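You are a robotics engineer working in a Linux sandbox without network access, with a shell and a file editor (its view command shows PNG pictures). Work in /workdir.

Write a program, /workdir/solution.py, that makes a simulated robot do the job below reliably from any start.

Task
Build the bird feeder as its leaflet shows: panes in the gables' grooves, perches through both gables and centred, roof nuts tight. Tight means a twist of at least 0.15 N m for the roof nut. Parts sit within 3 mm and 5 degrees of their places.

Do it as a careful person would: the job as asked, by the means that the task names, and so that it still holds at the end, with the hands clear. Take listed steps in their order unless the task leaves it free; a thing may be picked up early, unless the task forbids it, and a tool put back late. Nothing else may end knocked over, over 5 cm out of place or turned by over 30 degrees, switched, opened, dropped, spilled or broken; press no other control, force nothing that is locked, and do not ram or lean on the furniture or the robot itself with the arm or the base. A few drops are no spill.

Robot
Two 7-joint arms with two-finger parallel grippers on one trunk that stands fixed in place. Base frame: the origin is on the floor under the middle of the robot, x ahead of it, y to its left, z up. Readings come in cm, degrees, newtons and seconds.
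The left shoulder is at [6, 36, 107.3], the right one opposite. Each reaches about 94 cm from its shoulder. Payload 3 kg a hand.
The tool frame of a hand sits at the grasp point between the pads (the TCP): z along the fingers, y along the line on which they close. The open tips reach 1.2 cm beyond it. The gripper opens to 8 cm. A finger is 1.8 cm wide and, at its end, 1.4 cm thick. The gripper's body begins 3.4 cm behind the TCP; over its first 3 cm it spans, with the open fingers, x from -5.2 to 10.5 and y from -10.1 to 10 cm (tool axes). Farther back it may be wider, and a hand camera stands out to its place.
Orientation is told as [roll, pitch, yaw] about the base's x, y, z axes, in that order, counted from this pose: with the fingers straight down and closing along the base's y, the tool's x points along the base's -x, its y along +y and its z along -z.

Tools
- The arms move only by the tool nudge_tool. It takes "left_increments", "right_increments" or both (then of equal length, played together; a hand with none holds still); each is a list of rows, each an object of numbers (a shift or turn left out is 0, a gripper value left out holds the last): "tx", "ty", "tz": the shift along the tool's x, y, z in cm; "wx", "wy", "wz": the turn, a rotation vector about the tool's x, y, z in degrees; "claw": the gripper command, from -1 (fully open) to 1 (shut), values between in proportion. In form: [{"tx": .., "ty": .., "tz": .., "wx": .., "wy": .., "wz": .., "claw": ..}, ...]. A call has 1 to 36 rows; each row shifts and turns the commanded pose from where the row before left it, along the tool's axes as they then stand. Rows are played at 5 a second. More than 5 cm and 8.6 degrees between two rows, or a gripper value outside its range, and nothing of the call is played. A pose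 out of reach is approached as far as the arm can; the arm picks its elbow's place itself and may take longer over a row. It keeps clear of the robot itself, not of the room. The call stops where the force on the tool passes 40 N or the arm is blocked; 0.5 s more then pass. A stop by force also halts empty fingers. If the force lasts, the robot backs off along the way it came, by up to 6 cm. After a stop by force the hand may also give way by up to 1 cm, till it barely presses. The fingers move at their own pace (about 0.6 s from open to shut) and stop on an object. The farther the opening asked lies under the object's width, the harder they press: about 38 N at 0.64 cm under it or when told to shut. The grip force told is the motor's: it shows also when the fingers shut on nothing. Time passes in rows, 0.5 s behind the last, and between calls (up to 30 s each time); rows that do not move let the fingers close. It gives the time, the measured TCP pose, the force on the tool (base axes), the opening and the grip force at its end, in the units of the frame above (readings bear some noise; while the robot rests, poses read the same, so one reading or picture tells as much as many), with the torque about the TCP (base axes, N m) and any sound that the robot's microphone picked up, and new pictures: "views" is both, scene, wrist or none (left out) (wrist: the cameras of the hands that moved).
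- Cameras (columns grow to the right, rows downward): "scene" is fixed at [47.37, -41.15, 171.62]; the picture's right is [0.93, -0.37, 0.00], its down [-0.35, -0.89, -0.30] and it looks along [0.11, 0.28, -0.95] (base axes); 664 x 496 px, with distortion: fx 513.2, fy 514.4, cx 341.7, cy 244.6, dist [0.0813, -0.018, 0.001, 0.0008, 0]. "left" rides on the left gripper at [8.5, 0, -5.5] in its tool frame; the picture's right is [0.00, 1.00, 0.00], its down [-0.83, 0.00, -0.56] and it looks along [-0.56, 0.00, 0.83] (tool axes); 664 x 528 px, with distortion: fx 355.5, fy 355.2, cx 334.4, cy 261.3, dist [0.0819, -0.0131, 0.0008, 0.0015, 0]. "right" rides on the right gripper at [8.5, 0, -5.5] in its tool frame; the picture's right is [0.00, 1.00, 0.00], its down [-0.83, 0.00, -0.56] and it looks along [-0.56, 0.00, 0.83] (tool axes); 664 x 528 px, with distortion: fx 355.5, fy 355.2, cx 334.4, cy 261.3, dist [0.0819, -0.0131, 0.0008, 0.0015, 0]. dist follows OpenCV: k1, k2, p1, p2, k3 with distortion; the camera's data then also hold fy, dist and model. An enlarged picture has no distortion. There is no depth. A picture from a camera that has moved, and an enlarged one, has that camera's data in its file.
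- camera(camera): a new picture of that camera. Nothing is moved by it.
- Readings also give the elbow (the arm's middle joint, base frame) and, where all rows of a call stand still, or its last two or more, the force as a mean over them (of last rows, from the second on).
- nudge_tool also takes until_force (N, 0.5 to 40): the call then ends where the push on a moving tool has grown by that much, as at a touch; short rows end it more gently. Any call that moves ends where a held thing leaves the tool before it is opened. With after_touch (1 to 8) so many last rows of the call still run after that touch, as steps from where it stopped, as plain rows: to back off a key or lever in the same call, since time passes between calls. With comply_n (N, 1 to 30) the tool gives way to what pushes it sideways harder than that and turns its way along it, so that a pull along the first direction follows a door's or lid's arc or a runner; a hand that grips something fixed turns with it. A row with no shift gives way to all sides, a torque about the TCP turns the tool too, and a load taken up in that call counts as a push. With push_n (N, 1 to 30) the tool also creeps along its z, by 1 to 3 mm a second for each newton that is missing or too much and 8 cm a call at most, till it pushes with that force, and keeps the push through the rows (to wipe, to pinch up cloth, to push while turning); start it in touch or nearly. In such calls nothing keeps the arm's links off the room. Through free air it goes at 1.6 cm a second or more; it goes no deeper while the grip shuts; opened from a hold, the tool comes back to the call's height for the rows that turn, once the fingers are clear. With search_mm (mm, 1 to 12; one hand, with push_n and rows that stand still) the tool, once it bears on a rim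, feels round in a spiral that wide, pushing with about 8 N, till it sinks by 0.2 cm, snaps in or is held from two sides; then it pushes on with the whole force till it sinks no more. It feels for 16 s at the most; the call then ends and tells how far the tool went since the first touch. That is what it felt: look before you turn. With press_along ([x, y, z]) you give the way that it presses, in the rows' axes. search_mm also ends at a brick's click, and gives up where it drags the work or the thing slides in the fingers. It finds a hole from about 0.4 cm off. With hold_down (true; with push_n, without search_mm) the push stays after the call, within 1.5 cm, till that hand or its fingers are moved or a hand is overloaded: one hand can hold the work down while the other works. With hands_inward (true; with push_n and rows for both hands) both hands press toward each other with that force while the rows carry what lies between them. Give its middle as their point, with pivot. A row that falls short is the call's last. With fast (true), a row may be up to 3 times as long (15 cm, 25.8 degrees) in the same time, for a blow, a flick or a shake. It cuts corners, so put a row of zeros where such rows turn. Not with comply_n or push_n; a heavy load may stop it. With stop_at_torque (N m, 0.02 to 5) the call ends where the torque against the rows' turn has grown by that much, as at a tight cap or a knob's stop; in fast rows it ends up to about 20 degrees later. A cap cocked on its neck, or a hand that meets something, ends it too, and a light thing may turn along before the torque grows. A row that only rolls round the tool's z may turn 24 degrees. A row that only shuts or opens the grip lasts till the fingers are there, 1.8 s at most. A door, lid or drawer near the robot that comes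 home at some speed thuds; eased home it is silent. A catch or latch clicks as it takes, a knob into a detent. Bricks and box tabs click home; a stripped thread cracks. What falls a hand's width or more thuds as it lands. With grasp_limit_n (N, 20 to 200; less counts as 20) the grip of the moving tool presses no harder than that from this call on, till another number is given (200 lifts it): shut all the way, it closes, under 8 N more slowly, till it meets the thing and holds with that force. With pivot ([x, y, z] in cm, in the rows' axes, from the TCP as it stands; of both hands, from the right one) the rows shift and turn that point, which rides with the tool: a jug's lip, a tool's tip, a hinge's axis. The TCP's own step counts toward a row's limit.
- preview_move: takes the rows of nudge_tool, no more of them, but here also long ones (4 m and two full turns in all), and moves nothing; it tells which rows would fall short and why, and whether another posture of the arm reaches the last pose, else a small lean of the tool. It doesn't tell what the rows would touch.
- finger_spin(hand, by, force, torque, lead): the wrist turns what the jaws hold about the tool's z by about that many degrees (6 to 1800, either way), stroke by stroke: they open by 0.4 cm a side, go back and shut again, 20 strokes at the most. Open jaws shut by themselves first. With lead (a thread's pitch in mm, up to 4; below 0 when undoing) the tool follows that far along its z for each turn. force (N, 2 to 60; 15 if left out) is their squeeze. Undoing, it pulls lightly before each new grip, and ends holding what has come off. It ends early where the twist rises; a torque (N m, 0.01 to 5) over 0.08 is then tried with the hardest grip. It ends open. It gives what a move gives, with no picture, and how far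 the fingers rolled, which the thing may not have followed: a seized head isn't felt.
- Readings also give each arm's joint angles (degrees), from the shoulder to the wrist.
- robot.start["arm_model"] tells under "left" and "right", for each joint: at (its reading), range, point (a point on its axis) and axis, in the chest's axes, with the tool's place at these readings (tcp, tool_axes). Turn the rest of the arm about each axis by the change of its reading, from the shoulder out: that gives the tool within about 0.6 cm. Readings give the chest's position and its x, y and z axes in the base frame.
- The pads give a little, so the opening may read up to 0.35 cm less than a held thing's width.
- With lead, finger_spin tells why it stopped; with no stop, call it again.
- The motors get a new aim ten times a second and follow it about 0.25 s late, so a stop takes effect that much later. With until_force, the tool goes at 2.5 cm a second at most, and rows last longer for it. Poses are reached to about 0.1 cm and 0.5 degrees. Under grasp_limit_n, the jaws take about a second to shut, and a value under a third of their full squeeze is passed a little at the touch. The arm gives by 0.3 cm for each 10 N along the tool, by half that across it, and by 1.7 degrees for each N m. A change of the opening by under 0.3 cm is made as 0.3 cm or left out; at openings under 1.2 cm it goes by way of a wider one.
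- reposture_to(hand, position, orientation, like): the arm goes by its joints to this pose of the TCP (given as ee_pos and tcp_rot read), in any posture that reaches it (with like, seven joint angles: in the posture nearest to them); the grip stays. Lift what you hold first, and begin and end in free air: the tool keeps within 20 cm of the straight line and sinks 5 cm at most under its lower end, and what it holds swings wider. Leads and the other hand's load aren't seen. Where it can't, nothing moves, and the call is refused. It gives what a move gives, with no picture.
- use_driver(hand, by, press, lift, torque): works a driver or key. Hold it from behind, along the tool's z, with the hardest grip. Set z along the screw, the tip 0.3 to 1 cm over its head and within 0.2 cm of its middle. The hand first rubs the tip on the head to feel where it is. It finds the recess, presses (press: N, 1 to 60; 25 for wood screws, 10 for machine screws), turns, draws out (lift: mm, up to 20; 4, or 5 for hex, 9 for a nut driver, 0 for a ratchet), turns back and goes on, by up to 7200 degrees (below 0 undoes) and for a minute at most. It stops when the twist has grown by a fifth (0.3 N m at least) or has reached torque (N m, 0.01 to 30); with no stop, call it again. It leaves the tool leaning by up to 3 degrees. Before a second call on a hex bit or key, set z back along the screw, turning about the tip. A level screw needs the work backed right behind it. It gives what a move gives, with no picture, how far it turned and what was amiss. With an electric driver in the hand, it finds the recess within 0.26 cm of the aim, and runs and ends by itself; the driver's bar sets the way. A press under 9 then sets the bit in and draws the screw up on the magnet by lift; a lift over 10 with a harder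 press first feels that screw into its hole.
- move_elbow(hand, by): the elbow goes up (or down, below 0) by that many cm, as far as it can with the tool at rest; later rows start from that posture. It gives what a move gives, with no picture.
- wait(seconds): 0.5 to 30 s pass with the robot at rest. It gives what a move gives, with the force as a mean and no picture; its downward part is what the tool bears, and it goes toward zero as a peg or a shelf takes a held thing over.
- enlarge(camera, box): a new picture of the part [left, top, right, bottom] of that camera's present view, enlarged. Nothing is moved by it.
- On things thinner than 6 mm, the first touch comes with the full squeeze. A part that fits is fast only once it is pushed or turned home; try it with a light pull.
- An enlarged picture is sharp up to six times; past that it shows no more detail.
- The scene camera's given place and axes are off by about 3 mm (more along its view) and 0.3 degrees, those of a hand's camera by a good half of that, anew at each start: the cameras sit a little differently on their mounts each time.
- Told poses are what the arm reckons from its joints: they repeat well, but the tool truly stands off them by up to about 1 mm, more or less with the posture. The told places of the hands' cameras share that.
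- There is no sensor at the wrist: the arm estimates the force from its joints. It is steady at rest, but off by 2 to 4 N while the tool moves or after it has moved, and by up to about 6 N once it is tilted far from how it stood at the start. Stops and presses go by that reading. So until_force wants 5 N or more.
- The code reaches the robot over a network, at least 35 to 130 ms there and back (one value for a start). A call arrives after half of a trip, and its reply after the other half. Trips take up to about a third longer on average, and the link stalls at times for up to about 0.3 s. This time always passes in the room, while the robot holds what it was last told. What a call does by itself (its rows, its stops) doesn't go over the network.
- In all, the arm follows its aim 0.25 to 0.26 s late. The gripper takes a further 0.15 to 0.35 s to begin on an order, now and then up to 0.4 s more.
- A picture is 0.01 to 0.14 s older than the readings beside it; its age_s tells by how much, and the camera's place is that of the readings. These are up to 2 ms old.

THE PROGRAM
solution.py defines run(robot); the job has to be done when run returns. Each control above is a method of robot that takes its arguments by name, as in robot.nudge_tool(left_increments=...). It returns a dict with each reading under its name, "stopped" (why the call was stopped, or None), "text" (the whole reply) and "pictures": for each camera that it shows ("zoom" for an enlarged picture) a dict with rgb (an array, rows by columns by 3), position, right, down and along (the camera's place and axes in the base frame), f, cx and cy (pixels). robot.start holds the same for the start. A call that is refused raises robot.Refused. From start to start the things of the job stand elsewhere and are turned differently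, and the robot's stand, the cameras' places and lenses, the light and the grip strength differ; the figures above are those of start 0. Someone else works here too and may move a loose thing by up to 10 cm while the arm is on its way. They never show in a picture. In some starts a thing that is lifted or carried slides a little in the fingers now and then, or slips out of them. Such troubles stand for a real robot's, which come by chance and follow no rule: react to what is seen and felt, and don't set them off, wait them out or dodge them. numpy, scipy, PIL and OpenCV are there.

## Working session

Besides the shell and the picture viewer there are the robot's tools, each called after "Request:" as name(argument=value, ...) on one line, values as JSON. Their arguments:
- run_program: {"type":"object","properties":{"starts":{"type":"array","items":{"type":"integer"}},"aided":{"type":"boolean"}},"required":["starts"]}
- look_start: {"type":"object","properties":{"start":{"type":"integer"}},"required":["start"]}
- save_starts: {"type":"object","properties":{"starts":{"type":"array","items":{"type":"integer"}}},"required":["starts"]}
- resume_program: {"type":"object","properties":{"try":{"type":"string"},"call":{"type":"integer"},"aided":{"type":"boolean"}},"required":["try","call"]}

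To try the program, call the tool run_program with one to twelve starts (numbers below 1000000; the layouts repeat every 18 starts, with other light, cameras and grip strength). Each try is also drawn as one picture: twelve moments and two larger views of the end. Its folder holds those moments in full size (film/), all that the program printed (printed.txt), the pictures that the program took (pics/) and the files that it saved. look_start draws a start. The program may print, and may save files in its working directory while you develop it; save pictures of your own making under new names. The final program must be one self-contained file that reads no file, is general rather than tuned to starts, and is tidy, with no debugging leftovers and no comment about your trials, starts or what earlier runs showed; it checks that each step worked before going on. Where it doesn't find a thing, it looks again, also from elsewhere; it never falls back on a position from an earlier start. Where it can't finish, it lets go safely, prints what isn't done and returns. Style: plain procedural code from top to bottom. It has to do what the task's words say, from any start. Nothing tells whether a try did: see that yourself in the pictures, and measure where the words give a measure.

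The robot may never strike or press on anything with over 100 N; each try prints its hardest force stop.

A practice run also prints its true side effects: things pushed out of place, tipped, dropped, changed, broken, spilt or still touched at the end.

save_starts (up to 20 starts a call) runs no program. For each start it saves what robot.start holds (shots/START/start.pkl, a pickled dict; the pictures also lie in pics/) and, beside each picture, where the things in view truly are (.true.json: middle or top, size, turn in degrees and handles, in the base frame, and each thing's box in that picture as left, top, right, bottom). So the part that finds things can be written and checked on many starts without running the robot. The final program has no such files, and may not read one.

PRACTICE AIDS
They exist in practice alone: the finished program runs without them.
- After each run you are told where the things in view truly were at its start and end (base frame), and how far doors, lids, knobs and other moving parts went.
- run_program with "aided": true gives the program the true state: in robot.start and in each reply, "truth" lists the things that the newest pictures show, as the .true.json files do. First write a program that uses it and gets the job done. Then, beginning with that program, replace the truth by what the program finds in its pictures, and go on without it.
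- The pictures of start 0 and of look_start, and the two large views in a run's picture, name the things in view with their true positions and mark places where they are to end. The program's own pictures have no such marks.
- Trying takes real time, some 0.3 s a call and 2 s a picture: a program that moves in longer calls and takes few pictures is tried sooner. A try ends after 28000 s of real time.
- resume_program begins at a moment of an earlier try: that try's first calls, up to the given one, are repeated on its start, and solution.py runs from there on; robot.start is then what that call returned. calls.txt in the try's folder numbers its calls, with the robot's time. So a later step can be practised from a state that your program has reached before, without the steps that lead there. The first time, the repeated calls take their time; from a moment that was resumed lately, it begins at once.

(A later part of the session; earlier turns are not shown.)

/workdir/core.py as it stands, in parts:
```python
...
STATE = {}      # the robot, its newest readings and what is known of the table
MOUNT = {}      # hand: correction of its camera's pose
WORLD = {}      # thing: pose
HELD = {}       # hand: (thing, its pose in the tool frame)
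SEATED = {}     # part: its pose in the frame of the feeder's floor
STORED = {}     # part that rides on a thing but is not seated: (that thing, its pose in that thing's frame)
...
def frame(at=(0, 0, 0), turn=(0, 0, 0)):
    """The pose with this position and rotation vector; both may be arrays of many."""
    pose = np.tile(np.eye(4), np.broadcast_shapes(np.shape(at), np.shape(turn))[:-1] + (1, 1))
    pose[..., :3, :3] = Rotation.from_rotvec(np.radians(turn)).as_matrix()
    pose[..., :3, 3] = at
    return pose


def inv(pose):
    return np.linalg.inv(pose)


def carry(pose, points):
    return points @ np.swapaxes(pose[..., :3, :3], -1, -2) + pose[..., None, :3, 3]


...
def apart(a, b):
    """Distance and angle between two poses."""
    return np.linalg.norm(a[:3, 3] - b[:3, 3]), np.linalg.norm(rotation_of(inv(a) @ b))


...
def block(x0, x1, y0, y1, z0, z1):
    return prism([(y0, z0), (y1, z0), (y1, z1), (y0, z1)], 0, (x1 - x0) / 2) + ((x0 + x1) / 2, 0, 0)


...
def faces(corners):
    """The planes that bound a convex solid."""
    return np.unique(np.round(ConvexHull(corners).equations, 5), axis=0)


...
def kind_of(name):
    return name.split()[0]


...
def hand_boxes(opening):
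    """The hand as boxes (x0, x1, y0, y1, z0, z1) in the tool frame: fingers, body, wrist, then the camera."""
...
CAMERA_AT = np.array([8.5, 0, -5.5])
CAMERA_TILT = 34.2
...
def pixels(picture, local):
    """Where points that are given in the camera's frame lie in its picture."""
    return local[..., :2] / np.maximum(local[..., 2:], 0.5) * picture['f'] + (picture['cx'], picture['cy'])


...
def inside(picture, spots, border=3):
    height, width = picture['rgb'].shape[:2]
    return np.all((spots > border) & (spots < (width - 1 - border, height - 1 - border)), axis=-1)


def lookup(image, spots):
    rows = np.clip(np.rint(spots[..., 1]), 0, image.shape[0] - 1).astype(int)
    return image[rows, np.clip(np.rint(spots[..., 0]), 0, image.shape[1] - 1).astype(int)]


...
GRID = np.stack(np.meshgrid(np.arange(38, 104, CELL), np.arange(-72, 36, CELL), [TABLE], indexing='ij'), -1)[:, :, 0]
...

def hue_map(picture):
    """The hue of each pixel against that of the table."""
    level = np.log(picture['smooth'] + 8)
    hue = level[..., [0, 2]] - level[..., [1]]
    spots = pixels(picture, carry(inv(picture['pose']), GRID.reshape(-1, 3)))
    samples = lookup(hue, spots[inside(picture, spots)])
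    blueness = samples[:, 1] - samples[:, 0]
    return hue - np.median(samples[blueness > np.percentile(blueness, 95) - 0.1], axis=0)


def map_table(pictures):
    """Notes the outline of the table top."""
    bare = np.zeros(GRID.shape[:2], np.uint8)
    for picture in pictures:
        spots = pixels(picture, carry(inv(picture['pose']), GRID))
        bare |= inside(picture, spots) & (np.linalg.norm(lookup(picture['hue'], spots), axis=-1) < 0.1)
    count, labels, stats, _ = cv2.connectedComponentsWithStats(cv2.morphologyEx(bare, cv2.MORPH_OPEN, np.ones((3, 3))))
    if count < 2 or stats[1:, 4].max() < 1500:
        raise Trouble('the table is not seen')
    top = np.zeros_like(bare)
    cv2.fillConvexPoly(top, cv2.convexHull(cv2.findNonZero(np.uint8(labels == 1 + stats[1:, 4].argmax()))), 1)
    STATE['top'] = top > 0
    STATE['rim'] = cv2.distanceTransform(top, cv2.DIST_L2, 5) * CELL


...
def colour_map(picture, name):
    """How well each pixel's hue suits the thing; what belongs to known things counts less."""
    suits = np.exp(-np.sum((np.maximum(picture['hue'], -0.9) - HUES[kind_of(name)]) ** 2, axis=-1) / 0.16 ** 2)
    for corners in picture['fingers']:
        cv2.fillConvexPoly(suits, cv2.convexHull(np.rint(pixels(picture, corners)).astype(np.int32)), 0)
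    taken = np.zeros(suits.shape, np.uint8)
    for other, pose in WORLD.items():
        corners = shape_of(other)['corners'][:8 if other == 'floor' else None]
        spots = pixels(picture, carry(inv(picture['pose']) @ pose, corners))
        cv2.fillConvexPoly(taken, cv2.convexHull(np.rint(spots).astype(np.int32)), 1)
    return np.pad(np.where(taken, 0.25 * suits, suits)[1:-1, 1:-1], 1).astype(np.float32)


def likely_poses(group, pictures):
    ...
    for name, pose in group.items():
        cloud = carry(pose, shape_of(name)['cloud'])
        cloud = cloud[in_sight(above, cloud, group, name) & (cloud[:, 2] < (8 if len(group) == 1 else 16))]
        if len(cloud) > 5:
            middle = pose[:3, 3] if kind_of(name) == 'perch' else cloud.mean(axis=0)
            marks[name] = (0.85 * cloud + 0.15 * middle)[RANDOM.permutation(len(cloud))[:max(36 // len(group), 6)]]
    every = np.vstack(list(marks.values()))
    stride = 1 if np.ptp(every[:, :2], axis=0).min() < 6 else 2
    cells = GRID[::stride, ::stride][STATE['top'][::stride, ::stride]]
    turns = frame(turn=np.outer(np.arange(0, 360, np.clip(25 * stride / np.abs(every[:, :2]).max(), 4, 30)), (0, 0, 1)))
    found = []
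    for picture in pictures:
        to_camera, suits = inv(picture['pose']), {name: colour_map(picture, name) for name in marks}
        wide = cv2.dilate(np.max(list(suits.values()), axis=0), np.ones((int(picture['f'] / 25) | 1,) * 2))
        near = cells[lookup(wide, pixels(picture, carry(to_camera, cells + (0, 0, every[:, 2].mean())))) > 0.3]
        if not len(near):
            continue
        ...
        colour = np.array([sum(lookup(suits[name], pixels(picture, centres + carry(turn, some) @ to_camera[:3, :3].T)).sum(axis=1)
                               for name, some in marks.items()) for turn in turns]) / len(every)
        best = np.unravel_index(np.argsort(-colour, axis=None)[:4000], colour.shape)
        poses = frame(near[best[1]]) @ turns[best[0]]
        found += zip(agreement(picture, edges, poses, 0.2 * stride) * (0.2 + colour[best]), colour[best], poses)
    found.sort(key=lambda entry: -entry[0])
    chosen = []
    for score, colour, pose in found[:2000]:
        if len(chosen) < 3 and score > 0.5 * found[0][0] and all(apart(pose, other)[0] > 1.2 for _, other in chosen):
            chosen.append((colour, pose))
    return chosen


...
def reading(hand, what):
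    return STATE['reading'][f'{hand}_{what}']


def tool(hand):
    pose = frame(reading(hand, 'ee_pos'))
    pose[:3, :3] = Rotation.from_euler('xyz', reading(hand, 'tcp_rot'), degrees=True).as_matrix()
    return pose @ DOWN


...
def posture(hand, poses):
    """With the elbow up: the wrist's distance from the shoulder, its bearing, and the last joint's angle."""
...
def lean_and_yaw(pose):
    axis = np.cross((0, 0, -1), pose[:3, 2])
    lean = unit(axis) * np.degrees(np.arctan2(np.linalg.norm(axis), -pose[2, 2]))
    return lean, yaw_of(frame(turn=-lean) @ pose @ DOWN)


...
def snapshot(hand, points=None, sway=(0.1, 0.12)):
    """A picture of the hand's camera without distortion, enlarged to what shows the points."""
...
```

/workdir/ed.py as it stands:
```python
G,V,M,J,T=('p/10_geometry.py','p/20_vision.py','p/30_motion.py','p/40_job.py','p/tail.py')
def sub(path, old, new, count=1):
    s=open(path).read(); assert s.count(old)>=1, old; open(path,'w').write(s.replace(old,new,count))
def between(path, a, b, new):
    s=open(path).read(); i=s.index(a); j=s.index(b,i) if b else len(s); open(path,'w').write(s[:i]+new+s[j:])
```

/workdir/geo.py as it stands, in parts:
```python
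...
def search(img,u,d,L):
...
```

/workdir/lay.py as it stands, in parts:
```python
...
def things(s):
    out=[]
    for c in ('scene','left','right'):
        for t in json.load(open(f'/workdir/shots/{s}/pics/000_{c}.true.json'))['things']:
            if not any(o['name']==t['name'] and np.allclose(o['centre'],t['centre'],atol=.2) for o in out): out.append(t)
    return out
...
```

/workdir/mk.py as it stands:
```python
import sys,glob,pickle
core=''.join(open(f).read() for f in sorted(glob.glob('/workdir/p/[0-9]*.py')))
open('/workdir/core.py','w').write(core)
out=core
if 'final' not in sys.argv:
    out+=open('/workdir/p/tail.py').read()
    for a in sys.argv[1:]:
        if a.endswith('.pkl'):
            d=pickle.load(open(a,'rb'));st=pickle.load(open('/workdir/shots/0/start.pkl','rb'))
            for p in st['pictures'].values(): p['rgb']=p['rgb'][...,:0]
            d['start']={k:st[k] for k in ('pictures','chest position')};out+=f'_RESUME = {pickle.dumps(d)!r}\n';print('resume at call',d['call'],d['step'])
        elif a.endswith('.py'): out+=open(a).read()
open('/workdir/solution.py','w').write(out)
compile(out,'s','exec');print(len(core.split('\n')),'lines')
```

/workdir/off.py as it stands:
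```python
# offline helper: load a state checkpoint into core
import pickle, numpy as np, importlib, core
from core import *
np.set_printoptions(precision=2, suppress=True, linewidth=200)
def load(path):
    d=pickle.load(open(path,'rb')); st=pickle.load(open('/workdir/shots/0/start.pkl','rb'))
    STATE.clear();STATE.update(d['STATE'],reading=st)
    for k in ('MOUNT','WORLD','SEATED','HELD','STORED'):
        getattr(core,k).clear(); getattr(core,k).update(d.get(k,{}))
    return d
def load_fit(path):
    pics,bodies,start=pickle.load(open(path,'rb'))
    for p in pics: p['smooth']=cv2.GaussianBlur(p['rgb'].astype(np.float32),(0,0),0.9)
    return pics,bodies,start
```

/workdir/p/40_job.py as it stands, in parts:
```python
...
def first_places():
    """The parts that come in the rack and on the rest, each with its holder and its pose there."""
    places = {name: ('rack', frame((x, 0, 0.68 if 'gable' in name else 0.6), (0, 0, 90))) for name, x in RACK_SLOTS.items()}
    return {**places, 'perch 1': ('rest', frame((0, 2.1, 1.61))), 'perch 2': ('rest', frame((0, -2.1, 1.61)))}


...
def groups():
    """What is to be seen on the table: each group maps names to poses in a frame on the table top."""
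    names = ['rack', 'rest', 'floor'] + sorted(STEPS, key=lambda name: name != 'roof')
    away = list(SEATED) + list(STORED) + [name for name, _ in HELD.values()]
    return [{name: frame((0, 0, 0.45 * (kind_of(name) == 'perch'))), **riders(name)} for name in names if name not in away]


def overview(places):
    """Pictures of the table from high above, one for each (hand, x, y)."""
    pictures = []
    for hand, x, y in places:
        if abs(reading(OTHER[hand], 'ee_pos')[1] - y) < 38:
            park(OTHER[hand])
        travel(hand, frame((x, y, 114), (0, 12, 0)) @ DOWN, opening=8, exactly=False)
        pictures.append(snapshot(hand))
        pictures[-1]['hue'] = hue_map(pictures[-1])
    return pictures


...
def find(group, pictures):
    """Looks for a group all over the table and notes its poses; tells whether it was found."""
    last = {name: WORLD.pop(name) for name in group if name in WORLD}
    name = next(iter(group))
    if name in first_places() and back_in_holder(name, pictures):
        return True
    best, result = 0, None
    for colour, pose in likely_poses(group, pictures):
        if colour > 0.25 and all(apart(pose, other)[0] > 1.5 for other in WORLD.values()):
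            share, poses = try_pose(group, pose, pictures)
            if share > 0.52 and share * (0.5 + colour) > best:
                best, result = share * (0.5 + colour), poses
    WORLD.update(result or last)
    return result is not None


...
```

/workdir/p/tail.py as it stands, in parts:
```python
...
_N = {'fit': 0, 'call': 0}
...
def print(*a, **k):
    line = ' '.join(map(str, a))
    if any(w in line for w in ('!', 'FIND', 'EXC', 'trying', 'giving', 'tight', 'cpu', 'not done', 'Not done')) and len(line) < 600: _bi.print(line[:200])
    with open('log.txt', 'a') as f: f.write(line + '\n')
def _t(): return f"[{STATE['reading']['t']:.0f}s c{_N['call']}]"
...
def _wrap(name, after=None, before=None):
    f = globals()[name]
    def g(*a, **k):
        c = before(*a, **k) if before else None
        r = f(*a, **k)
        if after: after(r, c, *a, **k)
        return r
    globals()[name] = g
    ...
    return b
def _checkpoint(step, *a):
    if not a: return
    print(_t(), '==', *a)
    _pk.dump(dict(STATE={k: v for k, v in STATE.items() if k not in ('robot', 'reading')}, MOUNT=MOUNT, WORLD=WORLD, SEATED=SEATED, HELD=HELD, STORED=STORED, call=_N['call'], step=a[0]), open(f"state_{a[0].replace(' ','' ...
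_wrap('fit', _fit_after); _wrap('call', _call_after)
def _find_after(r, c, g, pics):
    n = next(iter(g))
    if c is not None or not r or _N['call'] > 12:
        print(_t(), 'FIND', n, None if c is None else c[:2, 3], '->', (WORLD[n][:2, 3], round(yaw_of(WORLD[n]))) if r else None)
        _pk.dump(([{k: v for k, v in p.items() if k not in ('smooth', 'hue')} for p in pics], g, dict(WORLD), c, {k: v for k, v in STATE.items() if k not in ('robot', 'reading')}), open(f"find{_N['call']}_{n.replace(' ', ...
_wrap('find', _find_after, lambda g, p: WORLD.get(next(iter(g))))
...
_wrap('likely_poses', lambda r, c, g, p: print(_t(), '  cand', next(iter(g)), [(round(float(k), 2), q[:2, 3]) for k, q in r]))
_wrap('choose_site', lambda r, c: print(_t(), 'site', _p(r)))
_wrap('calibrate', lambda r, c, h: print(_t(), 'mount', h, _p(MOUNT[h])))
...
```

Request:
run_program(starts=[52,40,53,47])

```text
start 52: the program ran to its end; ended at 94 s after 35 calls; force stops 0; side effects: none; picture: runs/022_start52/film.png
truly, at the start (base frame, cm): feeder floor middle [84.1, -20.6, 82.3], turned -113.0 degrees; gable middle [80.9, 2.2, 80.6], turned -9.0 degrees; seed fence middle [62.4, 5.1, 76.2], turned -99.0 degrees; window pane middle [71.0, 3.7, 78.1], turned -99.0 degrees; perch middle [62.1, -47.2, 75.6], turned -85.0 degrees; gable middle [86.8, 1.3, 80.6], turned -9.0 degrees; seed fence middle [66.6, 4.4, 76.2], turned -99.0 degrees; window pane middle [75.5, 3.0, 78.1], turned -99.0 degrees; perch middle [66.3, -46.8, 75.6], turned -85.0 degrees; seed ramp middle [73.5, -44.1, 75.0], turned -68.0 degrees; roof middle [86.9, -42.1, 76.6], turned -90.0 degrees; hanger bar middle [63.0, -22.9, 76.0], turned -112.0 degrees; roof nut middle [72.5,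 -21.8, 74.9], turned -14.0 degrees; roof nut middle [71.8, -30.0, 74.9], turned -81.0 degrees; board rack middle [74.6, 3.2, 75.5], turned -99.0 degrees; dowel rest middle [64.2, -47.0, 74.8], turned -85.0 degrees
truly, at the end (base frame, cm): feeder floor middle [67.8, -11.7, 82.7], turned 0.0 degrees; gable middle [80.9, 2.2, 80.6], turned -9.0 degrees; seed fence middle [62.4, 5.1, 76.2], turned -99.0 degrees; window pane middle [71.0, 3.7, 78.1], turned -99.0 degrees; perch middle [62.1, -47.2, 75.6], turned -85.0 degrees; gable middle [86.8, 1.3, 80.6], turned -9.0 degrees; seed fence middle [66.6, 4.4, 76.2], turned -99.0 degrees; window pane middle [75.5, 3.0, 78.1], turned -99.0 degrees; perch middle [66.3, -46.8, 75.6], turned -85.0 degrees; seed ramp middle [73.5, -44.1, 75.0], turned -68.0 degrees; roof middle [86.9, -42.1, 76.6], turned -90.0 degrees; hanger bar middle [63.0, -22.9, 76.0], turned -112.0 degrees; roof nut middle [72.5, -21.8, 74.9], turned -14.0 degrees; roof nut middle [71.8, -30.0, 74.9], turned -81.0 degrees; dowel rest middle [64.2, -47.0, 74.8], turned -85.0 degrees; board rack middle [74.6, 3.2, 75.5], turned -99.0 degrees
the floor is not where it was put; trying again
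[94s c35] FIND bar [ 96.48 -29.02] -> None
EXC ['run:1473', 'run:1389', 'do:1346', 'survey:905', '_find_after:1454'] AttributeError("Can't get local object '_wrap.<locals>.g'")
cpu 28 end [94s c35]

start 40: the program ran to its end; ended at 107 s after 43 calls; force stops 0; side effects: none; picture: runs/022_start40/film.png
truly, at the start (base frame, cm): feeder floor middle [77.3, -13.2, 82.3], turned -140.0 degrees; gable middle [78.5, 7.2, 80.6], turned -4.0 degrees; seed fence middle [59.8, 8.4, 76.2], turned -94.0 degrees; window pane middle [68.5, 7.9, 78.1], turned -94.0 degrees; perch middle [57.6, -33.7, 75.6], turned -91.0 degrees; gable middle [84.5, 6.9, 80.6], turned -4.0 degrees; seed fence middle [64.0, 8.1, 76.2], turned -94.0 degrees; window pane middle [73.1, 7.6, 78.1], turned -94.0 degrees; perch middle [61.8, -33.9, 75.6], turned -91.0 degrees; seed ramp middle [67.7, -34.2, 75.0], turned -90.0 degrees; roof middle [80.9, -37.7, 76.6], turned -89.0 degrees; hanger bar middle [56.9, -13.4, 76.0], turned -88.0 degrees; roof nut middle [61.6, -7.7, 74.9], turned 1.0 degrees; roof nut middle [61.5, -14.9, 74.9], turned -47.0 degrees; board rack middle [72.2, 7.6, 75.5], turned -94.0 degrees; dowel rest middle [59.7, -33.8, 74.8], turned -91.0 degrees
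truly, at the end (base frame, cm): feeder floor middle [77.3, -13.2, 82.3], turned -140.0 degrees; gable middle [78.5, 7.2, 80.6], turned -4.0 degrees; seed fence middle [59.8, 8.4, 76.2], turned -94.0 degrees; window pane middle [68.5, 7.9, 78.1], turned -94.0 degrees; perch middle [57.6, -33.7, 75.6], turned -91.0 degrees; gable middle [84.5, 6.9, 80.6], turned -4.0 degrees; seed fence middle [64.0, 8.1, 76.2], turned -94.0 degrees; window pane middle [73.1, 7.6, 78.1], turned -94.0 degrees; perch middle [61.8, -33.9, 75.6], turned -91.0 degrees; seed ramp middle [67.7, -34.2, 75.0], turned -90.0 degrees; roof middle [80.9, -37.7, 76.6], turned -89.0 degrees; hanger bar middle [64.1, -48.0, 76.0], turned -135.0 degrees; roof nut middle [82.9, -23.1, 74.9], turned 87.0 degrees; roof nut middle [65.0, -21.0, 74.9], turned -45.0 degrees; dowel rest middle [59.7, -33.8, 74.8], turned -91.0 degrees; board rack middle [72.2, 7.6, 75.5], turned -94.0 degrees
the nut is not in the hand; trying again
[106s c43] FIND nut 2 None -> (array([ 64.97, -21.14]), 109)
EXC ['run:1473', 'run:1388', 'do:1346', 'survey:905', '_find_after:1454'] AttributeError("Can't get local object '_wrap.<locals>.g'")
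cpu 25 end [106s c43]

start 53: the program ran to its end; ended at 106 s after 23 calls; force stops 0; side effects: none; picture: runs/022_start53/film.png
truly, at the start (base frame, cm): feeder floor middle [72.4, -19.8, 82.3], turned -1.0 degrees; gable middle [77.6, 7.9, 80.6], turned 2.0 degrees; seed fence middle [58.9, 7.1, 76.2], turned -88.0 degrees; window pane middle [67.6, 7.5, 78.1], turned -88.0 degrees; perch middle [56.8, -39.5, 75.6], turned -83.0 degrees; gable middle [83.6, 8.1, 80.6], turned 2.0 degrees; seed fence middle [63.1, 7.3, 76.2], turned -88.0 degrees; window pane middle [72.2, 7.6, 78.1], turned -88.0 degrees; perch middle [61.0, -39.0, 75.6], turned -83.0 degrees; seed ramp middle [67.7, -36.6, 75.0], turned -91.0 degrees; roof middle [81.1, -38.0, 76.6], turned -90.0 degrees; hanger bar middle [68.9, -5.3, 76.0], turned 15.0 degrees; roof nut middle [86.9, -24.0, 74.9], turned -179.0 degrees; roof nut middle [54.3, 5.7, 74.9], turned 1.0 degrees; board rack middle [71.3, 7.6, 75.5], turned -88.0 degrees; dowel rest middle [58.9, -39.2, 74.8], turned -83.0 degrees
truly, at the end (base frame, cm): feeder floor middle [72.4, -19.8, 82.3], turned -1.0 degrees; gable middle [77.6, 7.9, 80.6], turned 2.0 degrees; seed fence middle [58.9, 7.1, 76.2], turned -88.0 degrees; window pane middle [67.6, 7.5, 78.1], turned -88.0 degrees; perch middle [56.8, -39.5, 75.6], turned -83.0 degrees; gable middle [83.6, 8.1, 80.6], turned 2.0 degrees; seed fence middle [63.1, 7.3, 76.2], turned -88.0 degrees; window pane middle [72.2, 7.6, 78.1], turned -88.0 degrees; perch middle [61.0, -39.0, 75.6], turned -83.0 degrees; seed ramp middle [67.7, -36.6, 75.0], turned -91.0 degrees; roof middle [81.1, -38.0, 76.6], turned -90.0 degrees; hanger bar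 middle [68.9, -5.3, 76.0], turned 15.0 degrees; roof nut middle [86.9, -24.0, 74.9], turned -179.0 degrees; roof nut middle [54.3, 5.7, 74.9], turned 1.0 degrees; apricot jam jar middle [63.5, -58.0, 77.3], turned -86.0 degrees; strawberry jam jar middle [63.5, -66.7, 77.3], turned -96.0 degrees
there is no place for the bar; trying again
there is no place for the bar; trying again
there is no place for the bar; trying again
there is no place for the bar; trying again
Not done: ramp, fence 1, fence 2, gable 1, gable 2, pane 1, pane 2, perch 1, perch 2, roof, bar, nut 1, nut 2
cpu 81 end [106s c23]

start 47: the program ran to its end; ended at 237 s after 85 calls; force stops 0; side effects: bf floor is still touched; picture: runs/022_start47/film.png
truly, at the start (base frame, cm): feeder floor middle [79.1, -21.3, 82.3], turned -112.0 degrees; gable middle [75.8, -1.1, 80.6], turned 2.0 degrees; seed fence middle [57.1, -1.6, 76.2], turned -88.0 degrees; window pane middle [65.8, -1.4, 78.1], turned -88.0 degrees; perch middle [59.7, -43.9, 75.6], turned -96.0 degrees; gable middle [81.8, -1.0, 80.6], turned 2.0 degrees; seed fence middle [61.3, -1.5, 76.2], turned -88.0 degrees; window pane middle [70.4, -1.3, 78.1], turned -88.0 degrees; perch middle [63.8, -44.4, 75.6], turned -96.0 degrees; seed ramp middle [69.0, -43.0, 75.0], turned -90.0 degrees; roof middle [80.5, -46.0, 76.6], turned -95.0 degrees; hanger bar middle [60.7, -15.5, 76.0], turned -177.0 degrees; roof nut middle [59.7, -20.0, 74.9], turned 121.0 degrees; roof nut middle [58.9, -26.0, 74.9], turned -17.0 degrees; board rack middle [69.4, -1.3, 75.5], turned -88.0 degrees; dowel rest middle [61.7, -44.1, 74.8], turned -96.0 degrees
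truly, at the end (base frame, cm): feeder floor middle [41.5, -52.6, 100.0], turned -49.0 degrees; gable middle [75.8, -1.1, 80.6], turned 2.0 degrees; seed fence middle [57.1, -1.6, 76.2], turned -88.0 degrees; window pane middle [65.8, -1.4, 78.1], turned -88.0 degrees; perch middle [59.7, -43.9, 75.6], turned -96.0 degrees; gable middle [81.8, -1.0, 80.6], turned 2.0 degrees; seed fence middle [61.3, -1.5, 76.2], turned -88.0 degrees; window pane middle [70.4, -1.3, 78.1], turned -88.0 degrees; perch middle [63.8, -44.4, 75.6], turned -96.0 degrees; seed ramp middle [69.0, -43.0, 75.0], turned -90.0 degrees; roof middle [80.5, -46.0, 76.6], turned -95.0 degrees; hanger bar middle [60.7, -15.5, 76.0], turned -177.0 degrees; roof nut middle [69.8, -32.0, 74.9], turned 122.0 degrees; roof nut middle [58.9, -26.0, 74.9], turned -17.0 degrees; apricot jam jar middle [63.5, -63.0, 77.3], turned -86.0 degrees; dowel rest middle [61.7, -44.1, 74.8], turned -96.0 degrees
[5s c4] FIND bar None -> None
[27s c7] FIND bar None -> None
[40s c12] FIND bar None -> None
not found: bar; trying again
[46s c16] FIND bar None -> None
[58s c19] FIND bar None -> None
[70s c24] FIND bar None -> None
not found: bar; trying again
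[78s c28] FIND bar None -> None
[91s c31] FIND bar None -> None
[104s c36] FIND bar None -> None
not found: bar; trying again
[112s c40] FIND bar None -> None
[124s c43] FIND bar None -> None
[137s c48] FIND bar None -> None
not found: bar; trying again
[144s c52] FIND bar None -> None
[156s c55] FIND bar None -> None
[168s c60] FIND bar None -> (array([ 91.71, -12.37]), 90)
Not done: ramp, fence 1, fence 2, gable 1, gable 2, pane 1, pane 2, perch 1, perch 2, roof, bar, nut 1, nut 2
cpu 68 end [237s c85]
```

```bash
cd /workdir && python - <<'E'
from ed import *
s=open(T).read().replace("if k not in ('robot', 'reading')","if k not in ('robot', 'reading', 'errand')")
s=s.replace("    if c is not None or not r or _N['call'] > 12:\n        print(_t(), 'FIND'","    if 1:\n        print(_t(), 'FIND' if c is not None or not r or _N['call'] > 12 else 'first'")
s=s.replace("        _pk.dump(([{k: v for k, v in p.items() if k not in ('smooth', 'hue')} for p in pics], g,","        if c is not None or not r or _N['call'] > 12 or n == 'bar': _pk.dump(([{k: v for k, v in p.items() if k not in ('smooth', 'hue')} for p in pics], g,")
open(T,'w').write(s)
E
for s in 52 47; do grep -h 'cand bar' runs/022_start$s/log.txt | head -4| cut -c1-200; grep shares runs/022_start$s/log.txt | cut -c1-600; done; grep -h 'cand' runs/022_start53/log.txt | head -9| cut -c1-200;  ls runs/022_start47/pics | head -5; ls runs/022_start52/pics | head -5
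```

```text
[4s c4]   cand bar [(0.8, array([ 96. , -40.5])), (0.78, array([ 96., -52.])), (0.82, array([ 96. , -29.5]))]
[94s c35]   cand bar [(0.77, array([ 96., -52.])), (0.77, array([ 96., -39.])), (0.74, array([ 96., -54.]))]
shares {'rack': [0.93, 0.94, 0.93, 0.93, 0.93], 'rest': [0.79, 0.79, 0.57, 0.79, 0.77], 'floor': [0.95, 0.95, 0.95, 0.75, 0.69], 'roof': [0.86, 0.86, 0.86, 0.84, 0.83], 'ramp': [0.94, 0.95, 0.72, 0.94, 0.95], 'bar': [0.41, 0.43, 0.56, 0.54, 0.5, 0.5, 0.49, 0.51], 'nut': [0.96, 0.98, 0.61, 0.92, 0.89, 0.95, 0.6]}
[5s c4]   cand bar [(0.93, array([ 91.5, -29. ])), (0.93, array([ 91.5, -27.5])), (0.93, array([ 91.5, -26. ]))]
[27s c7]   cand bar [(0.83, array([ 91.5, -24. ])), (0.86, array([ 91.5, -12. ])), (0.83, array([ 91.5, -28.5]))]
[40s c12]   cand bar [(0.91, array([ 91.5, -29.5])), (0.91, array([ 91.5, -28. ])), (0.91, array([ 91.5, -26.5]))]
[46s c16]   cand bar [(0.91, array([ 91.5, -29. ])), (0.91, array([ 91.5, -26.5])), (0.93, array([ 91.5, -24.5]))]
shares {'rack': [0.79, 0.79, 0.84, 0.91, 0.81, 0.79, 0.9], 'rest': [0.72, 0.72, 0.72, 0.71, 0.72, 0.7], 'floor': [0.93, 0.94, 0.94, 0.94, 0.95, 0.94, 0.95], 'roof': [0.98, 0.99, 0.99, 0.98, 0.99, 0.99, 0.98], 'ramp': [0.94, 0.93, 0.71, 0.93, 0.91, 0.93, 0.94], 'bar': [0.46, 0.46, 0.37, 0.35, 0.4, 0.35, 0.51, 0.43, 0.45, 0.49, 0.39, 0.37, 0.36, 0.33, 0.36, 0.45, 0.41, 0.49, 0.35, 0.37, 0.45, 0.4, 0.39, 0.5, 0.47, 0.45, 0.42, 0.46, 0.44, 0.39, 0.35, 0.3, 0.35, 0.42, 0.45, 0.45, 0.38, 0.38, 0.32, 0.32, 0.47, 0.32, 0.53, 0.51, 0.43], 'nut': [0.9, 0.87, 0.87, 0.85, 0.85, 0.88, 0.86, 0.88, 0.86, 0.8
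[8s c5]   cand rack [(0.66, array([71.,  8.])), (0.56, array([72.,  6.])), (0.45, array([72.,  9.]))]
[8s c5]   cand rest [(0.72, array([ 59. , -39.5])), (0.59, array([ 59., -41.])), (0.57, array([ 59., -38.]))]
[8s c5]   cand floor [(0.89, array([ 72., -20.])), (0.91, array([ 73., -19.])), (0.92, array([ 71., -19.]))]
[8s c5]   cand roof [(0.82, array([ 81., -38.])), (0.78, array([ 80., -39.])), (0.74, array([ 81., -40.]))]
[8s c5]   cand ramp [(0.87, array([ 67.5, -37. ])), (0.84, array([ 67.5, -38.5])), (0.8, array([ 67.5, -35.5]))]
[8s c5]   cand bar [(0.84, array([ 91., -20.])), (0.84, array([ 91. , -21.5])), (0.75, array([69. , -5.5]))]
[8s c5]   cand nut 1 [(0.73, array([54.5,  5.5])), (0.66, array([ 87. , -24.5]))]
[8s c5]   cand nut 2 [(0.62, array([ 87. , -24.5]))]
000_left.json
000_left.png
000_right.json
000_right.png
000_scene.json
000_left.json
000_left.png
000_right.json
000_right.png
000_scene.json
```

```bash
cd /workdir && ls runs/022_start47/pics | grep zoom.png | head -3; python - <<'E'
import cv2,glob,numpy as np
ims=[cv2.imread(f) for s in (47,52) for f in sorted(glob.glob(f'runs/022_start{s}/pics/*zoom.png'))[:2]]
cv2.imwrite('pics/a.png',np.vstack([np.hstack(ims[:2]),np.hstack(ims[2:])]))
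E
```

```text
002_zoom.png
005_zoom.png
009_zoom.png
```

View /workdir/pics/a.png

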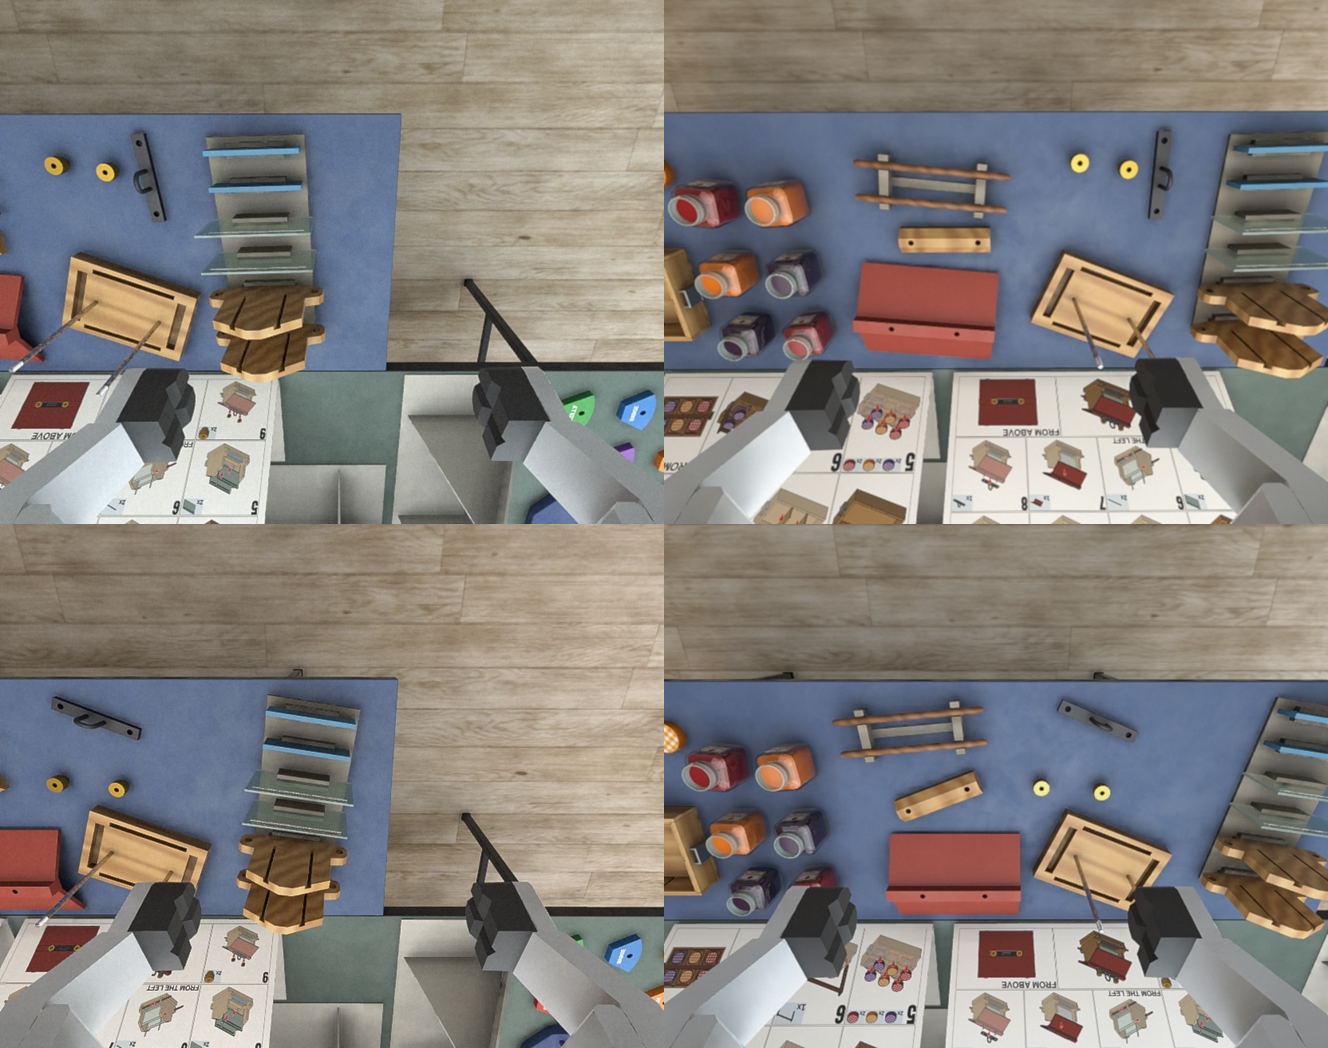

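```bash
cd /workdir && cat t_find.py | head -50; head -c 700 runs/022_start47/pics/002_zoom.json; head -8 runs/022_start47/calls.txt | cut -c1-250
```

```text
import sys,time,pickle
for f in ('10_geometry','20_vision'): exec(open(f'/workdir/p/{f}.py').read())
import lay
np.set_printoptions(precision=2,suppress=True,linewidth=200)
def prep(d):
    p=dict(d['pic']);r=d['read'];h=d['hand']
    T=np.eye(4);T[:3,:3]=Rotation.from_euler('xyz',r[h+'_tcp_rot'],degrees=True).as_matrix();T=T@DOWN;T[:3,3]=r[h+'_ee_pos']
    C=np.eye(4);C[:3,:3]=Rotation.from_matrix(np.array([p['right'],p['down'],p['along']]).T).as_matrix();C[:3,3]=carry(T,np.array([[8.5,0,-5.5]]))[0]
    p.update(pose=C,smooth=cv2.GaussianBlur(p['rgb'].astype(np.float32),(0,0),.9),blinds=[(T,[faces(block(*b)) for b in hand_boxes(8)[:4]],.1)],station=id(d),sway=(.1,.12))
    p['hue']=hue_map(p);return p
TN={'floor':'feeder floor','roof':'roof','ramp':'seed ramp','bar':'hanger bar','nut':'roof nut','rest':'dowel rest','rack':'board rack','perch':'perch'}
ims=[]
for s in map(int,sys.argv[1:]):
    D=pickle.load(open(f'runs/008_start{s}/survey.pkl','rb'));pics=[prep(D[k]) for k in ('L0','R0')];map_table(pics);WORLD.clear();tr=lay.things(s%18)
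    rack={'rack':frame(),**{n:frame((x,0,.6),(0,0,90)) for n,x in RACK_SLOTS.items()}}
    for g in (rack,{'roof':frame()},{'floor':frame()},{'rest':frame(),'perch 1':frame((0,2.1,1.61)),'perch 2':frame((0,-2.1,1.61))},{'ramp':frame()},{'bar':frame()},{'nut 1':frame()},{'nut 2':frame()}):
        t=time.time();c=likely_poses(g,pics);n0=list(g)[0];out=[];t1=time.time()-t;best=None
        for col,T in c:
            po,fo,_=fit(pics,[(list(g),T,(.5,.5,.02,.05,.05,3))],{**WORLD,**{n:T@v for n,v in g.items()}})
            e=min([np.linalg.norm(po[n0][:2,3]-x['centre'][:2]) for x in tr if x['name']==TN[kind_of(n0)]]+[99]);q=np.mean(list(fo.values()));out.append(f'{e:5.1f}/{q:.2f}/{col:.2f}');q*=.2+col
            if best is None or q>best[0]: best=(q,po)
        WORLD.update(best[1]);print(s,n0,*out,f't {t1:.1f} {time.time()-t:.1f}')
    map_clutter(pics);im=np.dstack([STATE['top']*120]*3).astype(np.uint8)
    for n,T in list(WORLD.items())+[(None,None)]:
        P=carry(T,shape_of(n)['cloud']) if n else STATE['clutter'];ij=np.rint((P[:,:2]-GRID[0,0,:2])/CELL).astype(int);im[ij[:,0],ij[:,1]]=(0,255,0) if n else (0,0,255)
    ims.append(cv2.resize(im[::-1,::-1],None,fx=2,fy=2,interpolation=0))
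while len(ims)%3: ims.append(ims[0]*0)
cv2.imwrite('pics/a.png',np.vstack([np.hstack(ims[i:i+3]) for i in range(0,len(ims),3)]))
{"position": [52.7, 8.06, 121.11], "right": [-0.0017, 1.0, -0.0016], "down": [0.9254, 0.0022, 0.3792], "along": [0.3792, -0.0009, -0.9254], "f": 365.8, "cx": 335.2, "cy": 259.6, "age_s": 0.034}1 2.2 s nudge_tool
2 2.4 s enlarge
3 5.1 s nudge_tool
4 5.2 s enlarge
5 24.8 s nudge_tool
6 27.2 s nudge_tool
7 27.4 s enlarge
8 32.6 s nudge_tool
```

```bash
cd /workdir && cat > t6.py <<'E'
# offline first survey on the first two overviews of runs
from off import *
import sys,glob,json,lay,re,time
TN={'floor':'feeder floor','roof':'roof','ramp':'seed ramp','bar':'hanger bar','nut':'roof nut','rest':'dowel rest','rack':'board rack'}
def pic(f):
    j=json.load(open(f[:-4]+'.json'));rgb=cv2.imread(f)[...,::-1].copy()
    C=frame(j['position']);C[:3,:3]=Rotation.from_matrix(np.array([j['right'],j['down'],j['along']]).T).as_matrix()
    T=C@inv(frame(CAMERA_AT,(0,-CAMERA_TILT,0))@frame(turn=(0,0,90)));bx=[block(*b) for b in hand_boxes(8)[:5]]
    p=dict(j,rgb=rgb,pose=C,station=f,sway=(.15,.2),smooth=cv2.GaussianBlur(rgb.astype(np.float32),(0,0),.9),blinds=[(T,[faces(b) for b in bx],.06)],fingers=[carry(inv(C)@T,b) for b in bx[:4]])
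    p['hue']=hue_map(p);return p
def first(d):
    fs=sorted(glob.glob(d+'/pics/*zoom.png'))[:2]
    return [pic(f) for f in fs]
if __name__=='__main__':
  for d in sys.argv[1:]:
    s=int(re.search(r'start(\d+)',d)[1]);pics=first(d);tr=lay.things(s%18)
    WORLD.clear();STORED.clear();STORED.update(first_places());map_table(pics);out=[];t=time.time()
    tp=core.try_pose;log=[]
    def spy(g,p,pp):
        r=tp(g,p,pp);log.append((r[0],r[1][next(iter(g))][:2,3]));return r
    core.try_pose=spy
    for g in groups():
        n=next(iter(g));log.clear();ok=find(g,pics)
        C=[x['centre'][:2] for x in tr if x['name']==TN[kind_of(n)]]
        err=lambda P:min([np.linalg.norm(P-c) for c in C]+[0 if not C else 99])
        good=[q for q,P in log if err(P)<.7];bad=[q for q,P in log if err(P)>3]
        out.append(f"{n[:3]}{'' if ok and err(WORLD[n][:2,3])<.7 else '!!!'} {max(good+[0]):.2f}"+(f"/{max(bad):.2f}" if bad else ''))
    core.try_pose=tp
    print(s,*out,f'{time.time()-t:.0f}s')
E
cat > t7.py <<'E'
from t6 import *
for d in sys.argv[1:]:
    s=int(re.search(r'start(\d+)',d)[1]);tr=lay.things(s%18);out=[]
    b=[x for x in tr if x['name']=='hanger bar'][0];T=frame((*b['centre'][:2],74),(0,0,b['yaw']))@frame(turn=(0,0,90*(b['size'][0]<b['size'][1])))
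    for p in first(d):
        L=np.log(p['smooth']+8).mean(axis=2);sp=pixels(p,carry(inv(p['pose']),GRID.reshape(-1,3)));sp=sp[inside(p,sp)]
        tb=np.linalg.norm(lookup(p['hue'],sp)[:,:2],axis=1)<.08;L0=np.median(lookup(L,sp)[tb])
        P=pixels(p,carry(inv(p['pose'])@T,np.array([(x,y,.8) for x in (-3.3,-2.7,2.7,3.3) for y in (-.3,.3)])))
        if inside(p,P).all(): out.append((np.median(lookup(L,P))-L0).round(2)); out.append(np.median(lookup(p['hue'],P),axis=0)); out.append(np.percentile(L[-60:,300:360],50).round(2)-L0.round(2))
    print(s,*out)
E
python mk.py; python t7.py runs/022* runs/021* runs/019* runs/009* runs/010*
```

```text
1394 lines
40 -0.26 [ 0.13 -0.21] 0.1500001 -0.27 [ 0.12 -0.2 ] 0.59000015
47 -0.22 [ 0.14 -0.21] 0.059999943 -0.17 [ 0.11 -0.19] 0.65999985
52 -0.32 [ 0.14 -0.2 ] 0.0 -0.18 [ 0.11 -0.18] 0.5700002
53 -0.11 [ 0.13 -0.2 ] 0.12000036 -0.2 [ 0.11 -0.19] 0.5799999
38 -0.24 [ 0.13 -0.21] 0.6500001 -0.18 [ 0.12 -0.2 ] 0.07999992
39 -0.32 [ 0.14 -0.21] -0.059999943 -0.21 [ 0.12 -0.2 ] 0.5999999
41 -0.34 [ 0.15 -0.19] 0.59000015 -0.3 [ 0.12 -0.2 ] 0.06000042
42 -0.31 [ 0.15 -0.21] 0.010000229 -0.25 [ 0.12 -0.21] 0.5699997
37 -0.23 [ 0.14 -0.2 ] 0.029999733 -0.29 [ 0.12 -0.2 ] 0.59000015
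18
19 -0.3 [ 0.13 -0.2 ] 0.010000229 -0.3 [ 0.12 -0.2 ] 0.5999999
```

```bash
cd /workdir && python - <<'E'
from ed import *
between(V,"def hue_map(","def map_table(",'''def with_colours(picture):
    """The picture with the hue and the brightness of each pixel against those of the table."""
    level = np.log(picture['smooth'] + 8)
    colour = np.dstack([level[..., [0, 2]] - level[..., [1]], level.mean(axis=2)])
    spots = pixels(picture, carry(inv(picture['pose']), GRID.reshape(-1, 3)))
    samples = lookup(colour, spots[inside(picture, spots)])
    blueness = samples[:, 1] - samples[:, 0]
    colour -= np.median(samples[blueness > np.percentile(blueness, 95) - 0.1], axis=0)
    return dict(picture, hue=colour[..., :2], light=colour[..., 2])


''')
sub(V,"    for corners in picture['fingers']:\n","    if name == 'bar':       # grey like the leaflet's paper, but dark\n        suits *= picture['light'] < 0.2\n    for corners in picture['fingers']:\n")
sub(V,"cells = GRID[::stride, ::stride][STATE['top'][::stride, ::stride]]","cells = GRID[::stride, ::stride][STATE['rim'][::stride, ::stride] > 0.9]")
sub(V,"if len(chosen) < 3 and score > 0.5 * found[0][0] and all(apart(pose, other)[0] > 1.2 for _, other in chosen):","if len(chosen) < 4 and score > 0.5 * found[0][0] and all(apart(pose, other)[0] > 1.2 for _, other in chosen):")
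sub(J,"""        pictures.append(snapshot(hand))
        pictures[-1]['hue'] = hue_map(pictures[-1])
""","""        pictures.append(with_colours(snapshot(hand)))
""")
sub(J,"if share > 0.52 and share * (0.5 + colour) > best:","if share > 0.6 and share * (0.5 + colour) > best:")
sub('t6.py',"p['hue']=hue_map(p);return p","return with_colours(p)")
s=open(T).read().replace("('smooth', 'hue')","('smooth', 'hue', 'light')");open(T,'w').write(s)
E
python mk.py; python t6.py runs/022* runs/021* runs/019*
```

```text
1396 lines
40 rac 0.92 res 0.73 flo 0.98 roo 0.99 ram 0.91 bar 0.82 nut 0.90 nut 0.87 18s
47 rac 0.79 res 0.72 flo 0.94 roo 0.99 ram 0.93 bar 0.96 nut 0.89 nut 0.87 19s
52 rac 0.94 res 0.79 flo 0.77 roo 0.87 ram 0.95 bar 0.76/0.46 nut 0.96 nut 0.95 17s
53 rac 0.91 res 0.76 flo 0.96 roo 0.97 ram 0.91 bar 0.89/0.44 nut 0.95 nut 0.91 20s
38 rac 0.88 res 0.75 flo 0.94 roo 0.99 ram 0.76/0.46 bar 0.92/0.76 nut 0.86 nut 0.81 18s
39 rac 0.93 res 0.71 flo 0.93 roo 0.99 ram 0.83 bar 0.89/0.55 nut 0.96 nut 0.82 15s
41 rac 0.91 res 0.70 flo 0.98 roo 0.99 ram 0.85/0.48 bar 0.83 nut 0.95 nut 0.73 15s
42 rac 0.89 res 0.69 flo 0.96 roo 0.94 ram 0.87 bar 0.78 nut 0.93 nut 0.93 14s
37 rac 0.92 res 0.74 flo 0.93 roo 0.99 ram 0.89 bar 0.78 nut 0.94 nut 0.84 14s
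```

```bash
cd /workdir && tail -22 runs/022_start47/log.txt | cut -c1-220 | grep -v shares; grep -v cand runs/022_start40/log.txt | cut -c1-200 | head -30
```

```text
[137s c48] FIND bar None -> None
not found: bar; trying again
[144s c52]   cand bar [(0.93, array([ 91.5, -29. ])), (0.93, array([ 91.5, -27.5])), (0.92, array([ 91.5, -26. ]))]
[144s c52] FIND bar None -> None
[156s c55]   cand bar [(0.9, array([ 91.5, -12. ])), (0.87, array([ 91.5, -24. ])), (0.89, array([ 91.5, -28.5]))]
[156s c55] FIND bar None -> None
[168s c60]   cand bar [(0.9, array([ 91.5, -12.5])), (0.9, array([ 91.5, -14.5])), (0.91, array([ 91.5, -29.5]))]
[168s c60] FIND bar None -> (array([ 91.71, -12.37]), 90)
[168s c60] site [ 63. -17.  74.] [0. 0. 0.]
[168s c60] take nut 1 right cost 0.4 grip [0.  0.  1.9] lean/yaw [-0. -0. -0.] 0.0 stretch/q7 [48.3 16.3]
[181s c63]   fit1 nut 1 q0.88 d[ 0.06  0.19 -0.  ] [-0.   -0.   -0.02] sway 0.04/0.01
[194s c70]   took nut 1 gap 2.13 25.7
[204s c75]   fit2 nut 1 q0.88 d[-0.02 -0.12  0.  ] [-0.   -0.01 -0.04] sway 0.02/0.03
[204s c75]   put [ 70. -32.  74.] [0. 0. 0.]
[204s c75] take floor right cost 0.3 grip [ 4.4  0.  14.3] lean/yaw [-0. -0. -0.] -22.0 stretch/q7 [63.5 30.1]
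[207s c77]   fit3 floor q0.99 d[ 0.05  0.05 -0.  ] [ 0.01 -0.04  0.14] sway 0.07/0.18
[217s c82]   took floor gap 0.57 25.7
the right hand did not get to its goal
Not done: ramp, fence 1, fence 2, gable 1, gable 2, pane 1, pane 2, perch 1, perch 2, roof, bar, nut 1, nut 2
the right hand did not get to its goal
cpu 68 end [237s c85]
[4s c4] site [ 63. -10.  74.] [0. 0. 0.]
[4s c4] take bar right cost 3.0 grip [0.   0.   1.38] lean/yaw [ 0. -0.  0.] 92.0 stretch/q7 [ 48.1 -68.5]
[30s c7]   fit1 bar q0.99 d[-0.08 -0.07 -0.02] [ 0.    0.01 -0.19] sway 0.37/0.00
[38s c11]   took bar gap 1.52 21.7
[49s c16]   fit2 bar q0.97 d[ 0.07  0.06 -0.02] [-0.   -0.    0.02] sway 0.38/0.01
[49s c16]   put [ 64. -48.  74.] [ 0.  0. 45.]
[49s c16] take nut 1 right cost 4.7 grip [0.  0.  1.9] lean/yaw [-10. -11.  -0.] -40.0 stretch/q7 [53.6 96.7]
[54s c18]   fit3 nut 1 q0.93 d[-0.04  0.19 -0.01] [ 0.   -0.01 -0.  ] sway 0.23/0.01
[65s c24]   took nut 1 gap 2.09 21.7
[79s c29]   fit4 nut 1 q0.93 d[-0.01  0.12 -0.01] [-0.   -0.01 -0.03] sway 0.23/0.01
[79s c29]   put [ 83. -23.  74.] [ 0.  0. 45.]
[79s c29] take nut 2 right cost 0.5 grip [0.  0.  1.9] lean/yaw [-0. -0. -0.] 82.0 stretch/q7 [ 51.5 -60.9]
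[84s c31]   fit5 nut 2 q0.91 d[ 0.12  0.06 -0.01] [ 0.   -0.01  0.03] sway 0.29/0.01
the nut is not in the hand; trying again
[106s c43] FIND nut 2 None -> (array([ 64.97, -21.14]), 109)
EXC ['run:1473', 'run:1388', 'do:1346', 'survey:905', '_find_after:1454'] AttributeError("Can't get local object '_wrap.<locals>.g'")
shares {'rack': [0.92, 0.92, 0.91], 'rest': [0.72, 0.53, 0.73, 0.74], 'floor': [0.98, 0.98, 0.98, 0.98], 'roof': [0.99, 0.99, 0.99, 0.99], 'ramp': [0.91, 0.9, 0.9, 0.94], 'bar': [0.82, 0.48, 0.41, 0.9
cpu 25 end [106s c43]
```

```bash
cd /workdir && python - <<'E'
from ed import *
sub(T,"_wrap('choose_site'","""_travel = travel
def travel(hand, goal, *a, **k):
    try: _travel(hand, goal, *a, **k)
    finally:
        d = apart(tool(hand), goal)
        if d[0] > .6 or d[1] > 2.5: print(_t(), '  ! off goal', hand, goal[:3, 3], *map(np.round, lean_and_yaw(goal)), 'by', np.array(d), 'joints', np.round(reading(hand, 'joint angles')), 'pred', np.round(posture(hand, goal))); print(STATE['reading']['text'][:500].replace('\\n', ' ').ljust(600))
_wrap('choose_site'""")
sub(T,"    if not a: return\n","    a = a or (step.__name__,)\n")
sub(T,"def _checkpoint(","def _dump(tag):\n    _pk.dump(dict(STATE={k: v for k, v in STATE.items() if k not in ('robot', 'reading', 'errand')}, MOUNT=MOUNT, WORLD=WORLD, SEATED=SEATED, HELD=HELD, STORED=STORED, call=_N['call'], step=tag), open(f\"state_{tag.replace(' ','')}.pkl\", 'wb'))\n_wrap('choose_site', None, lambda: _dump('site'))\ndef _checkpoint(")
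E
sed -n '/def _checkpoint/,/_wrap(.fit/p' p/tail.py | cut -c1-150; python mk.py
```

```text
def _checkpoint(step, *a):
    a = a or (step.__name__,)
    print(_t(), '==', *a)
    _pk.dump(dict(STATE={k: v for k, v in STATE.items() if k not in ('robot', 'reading', 'errand')}, MOUNT=MOUNT, WORLD=WORLD, SEATED=SEATED, HELD=HEL
_wrap('fit', _fit_after); _wrap('call', _call_after)
1396 lines
```

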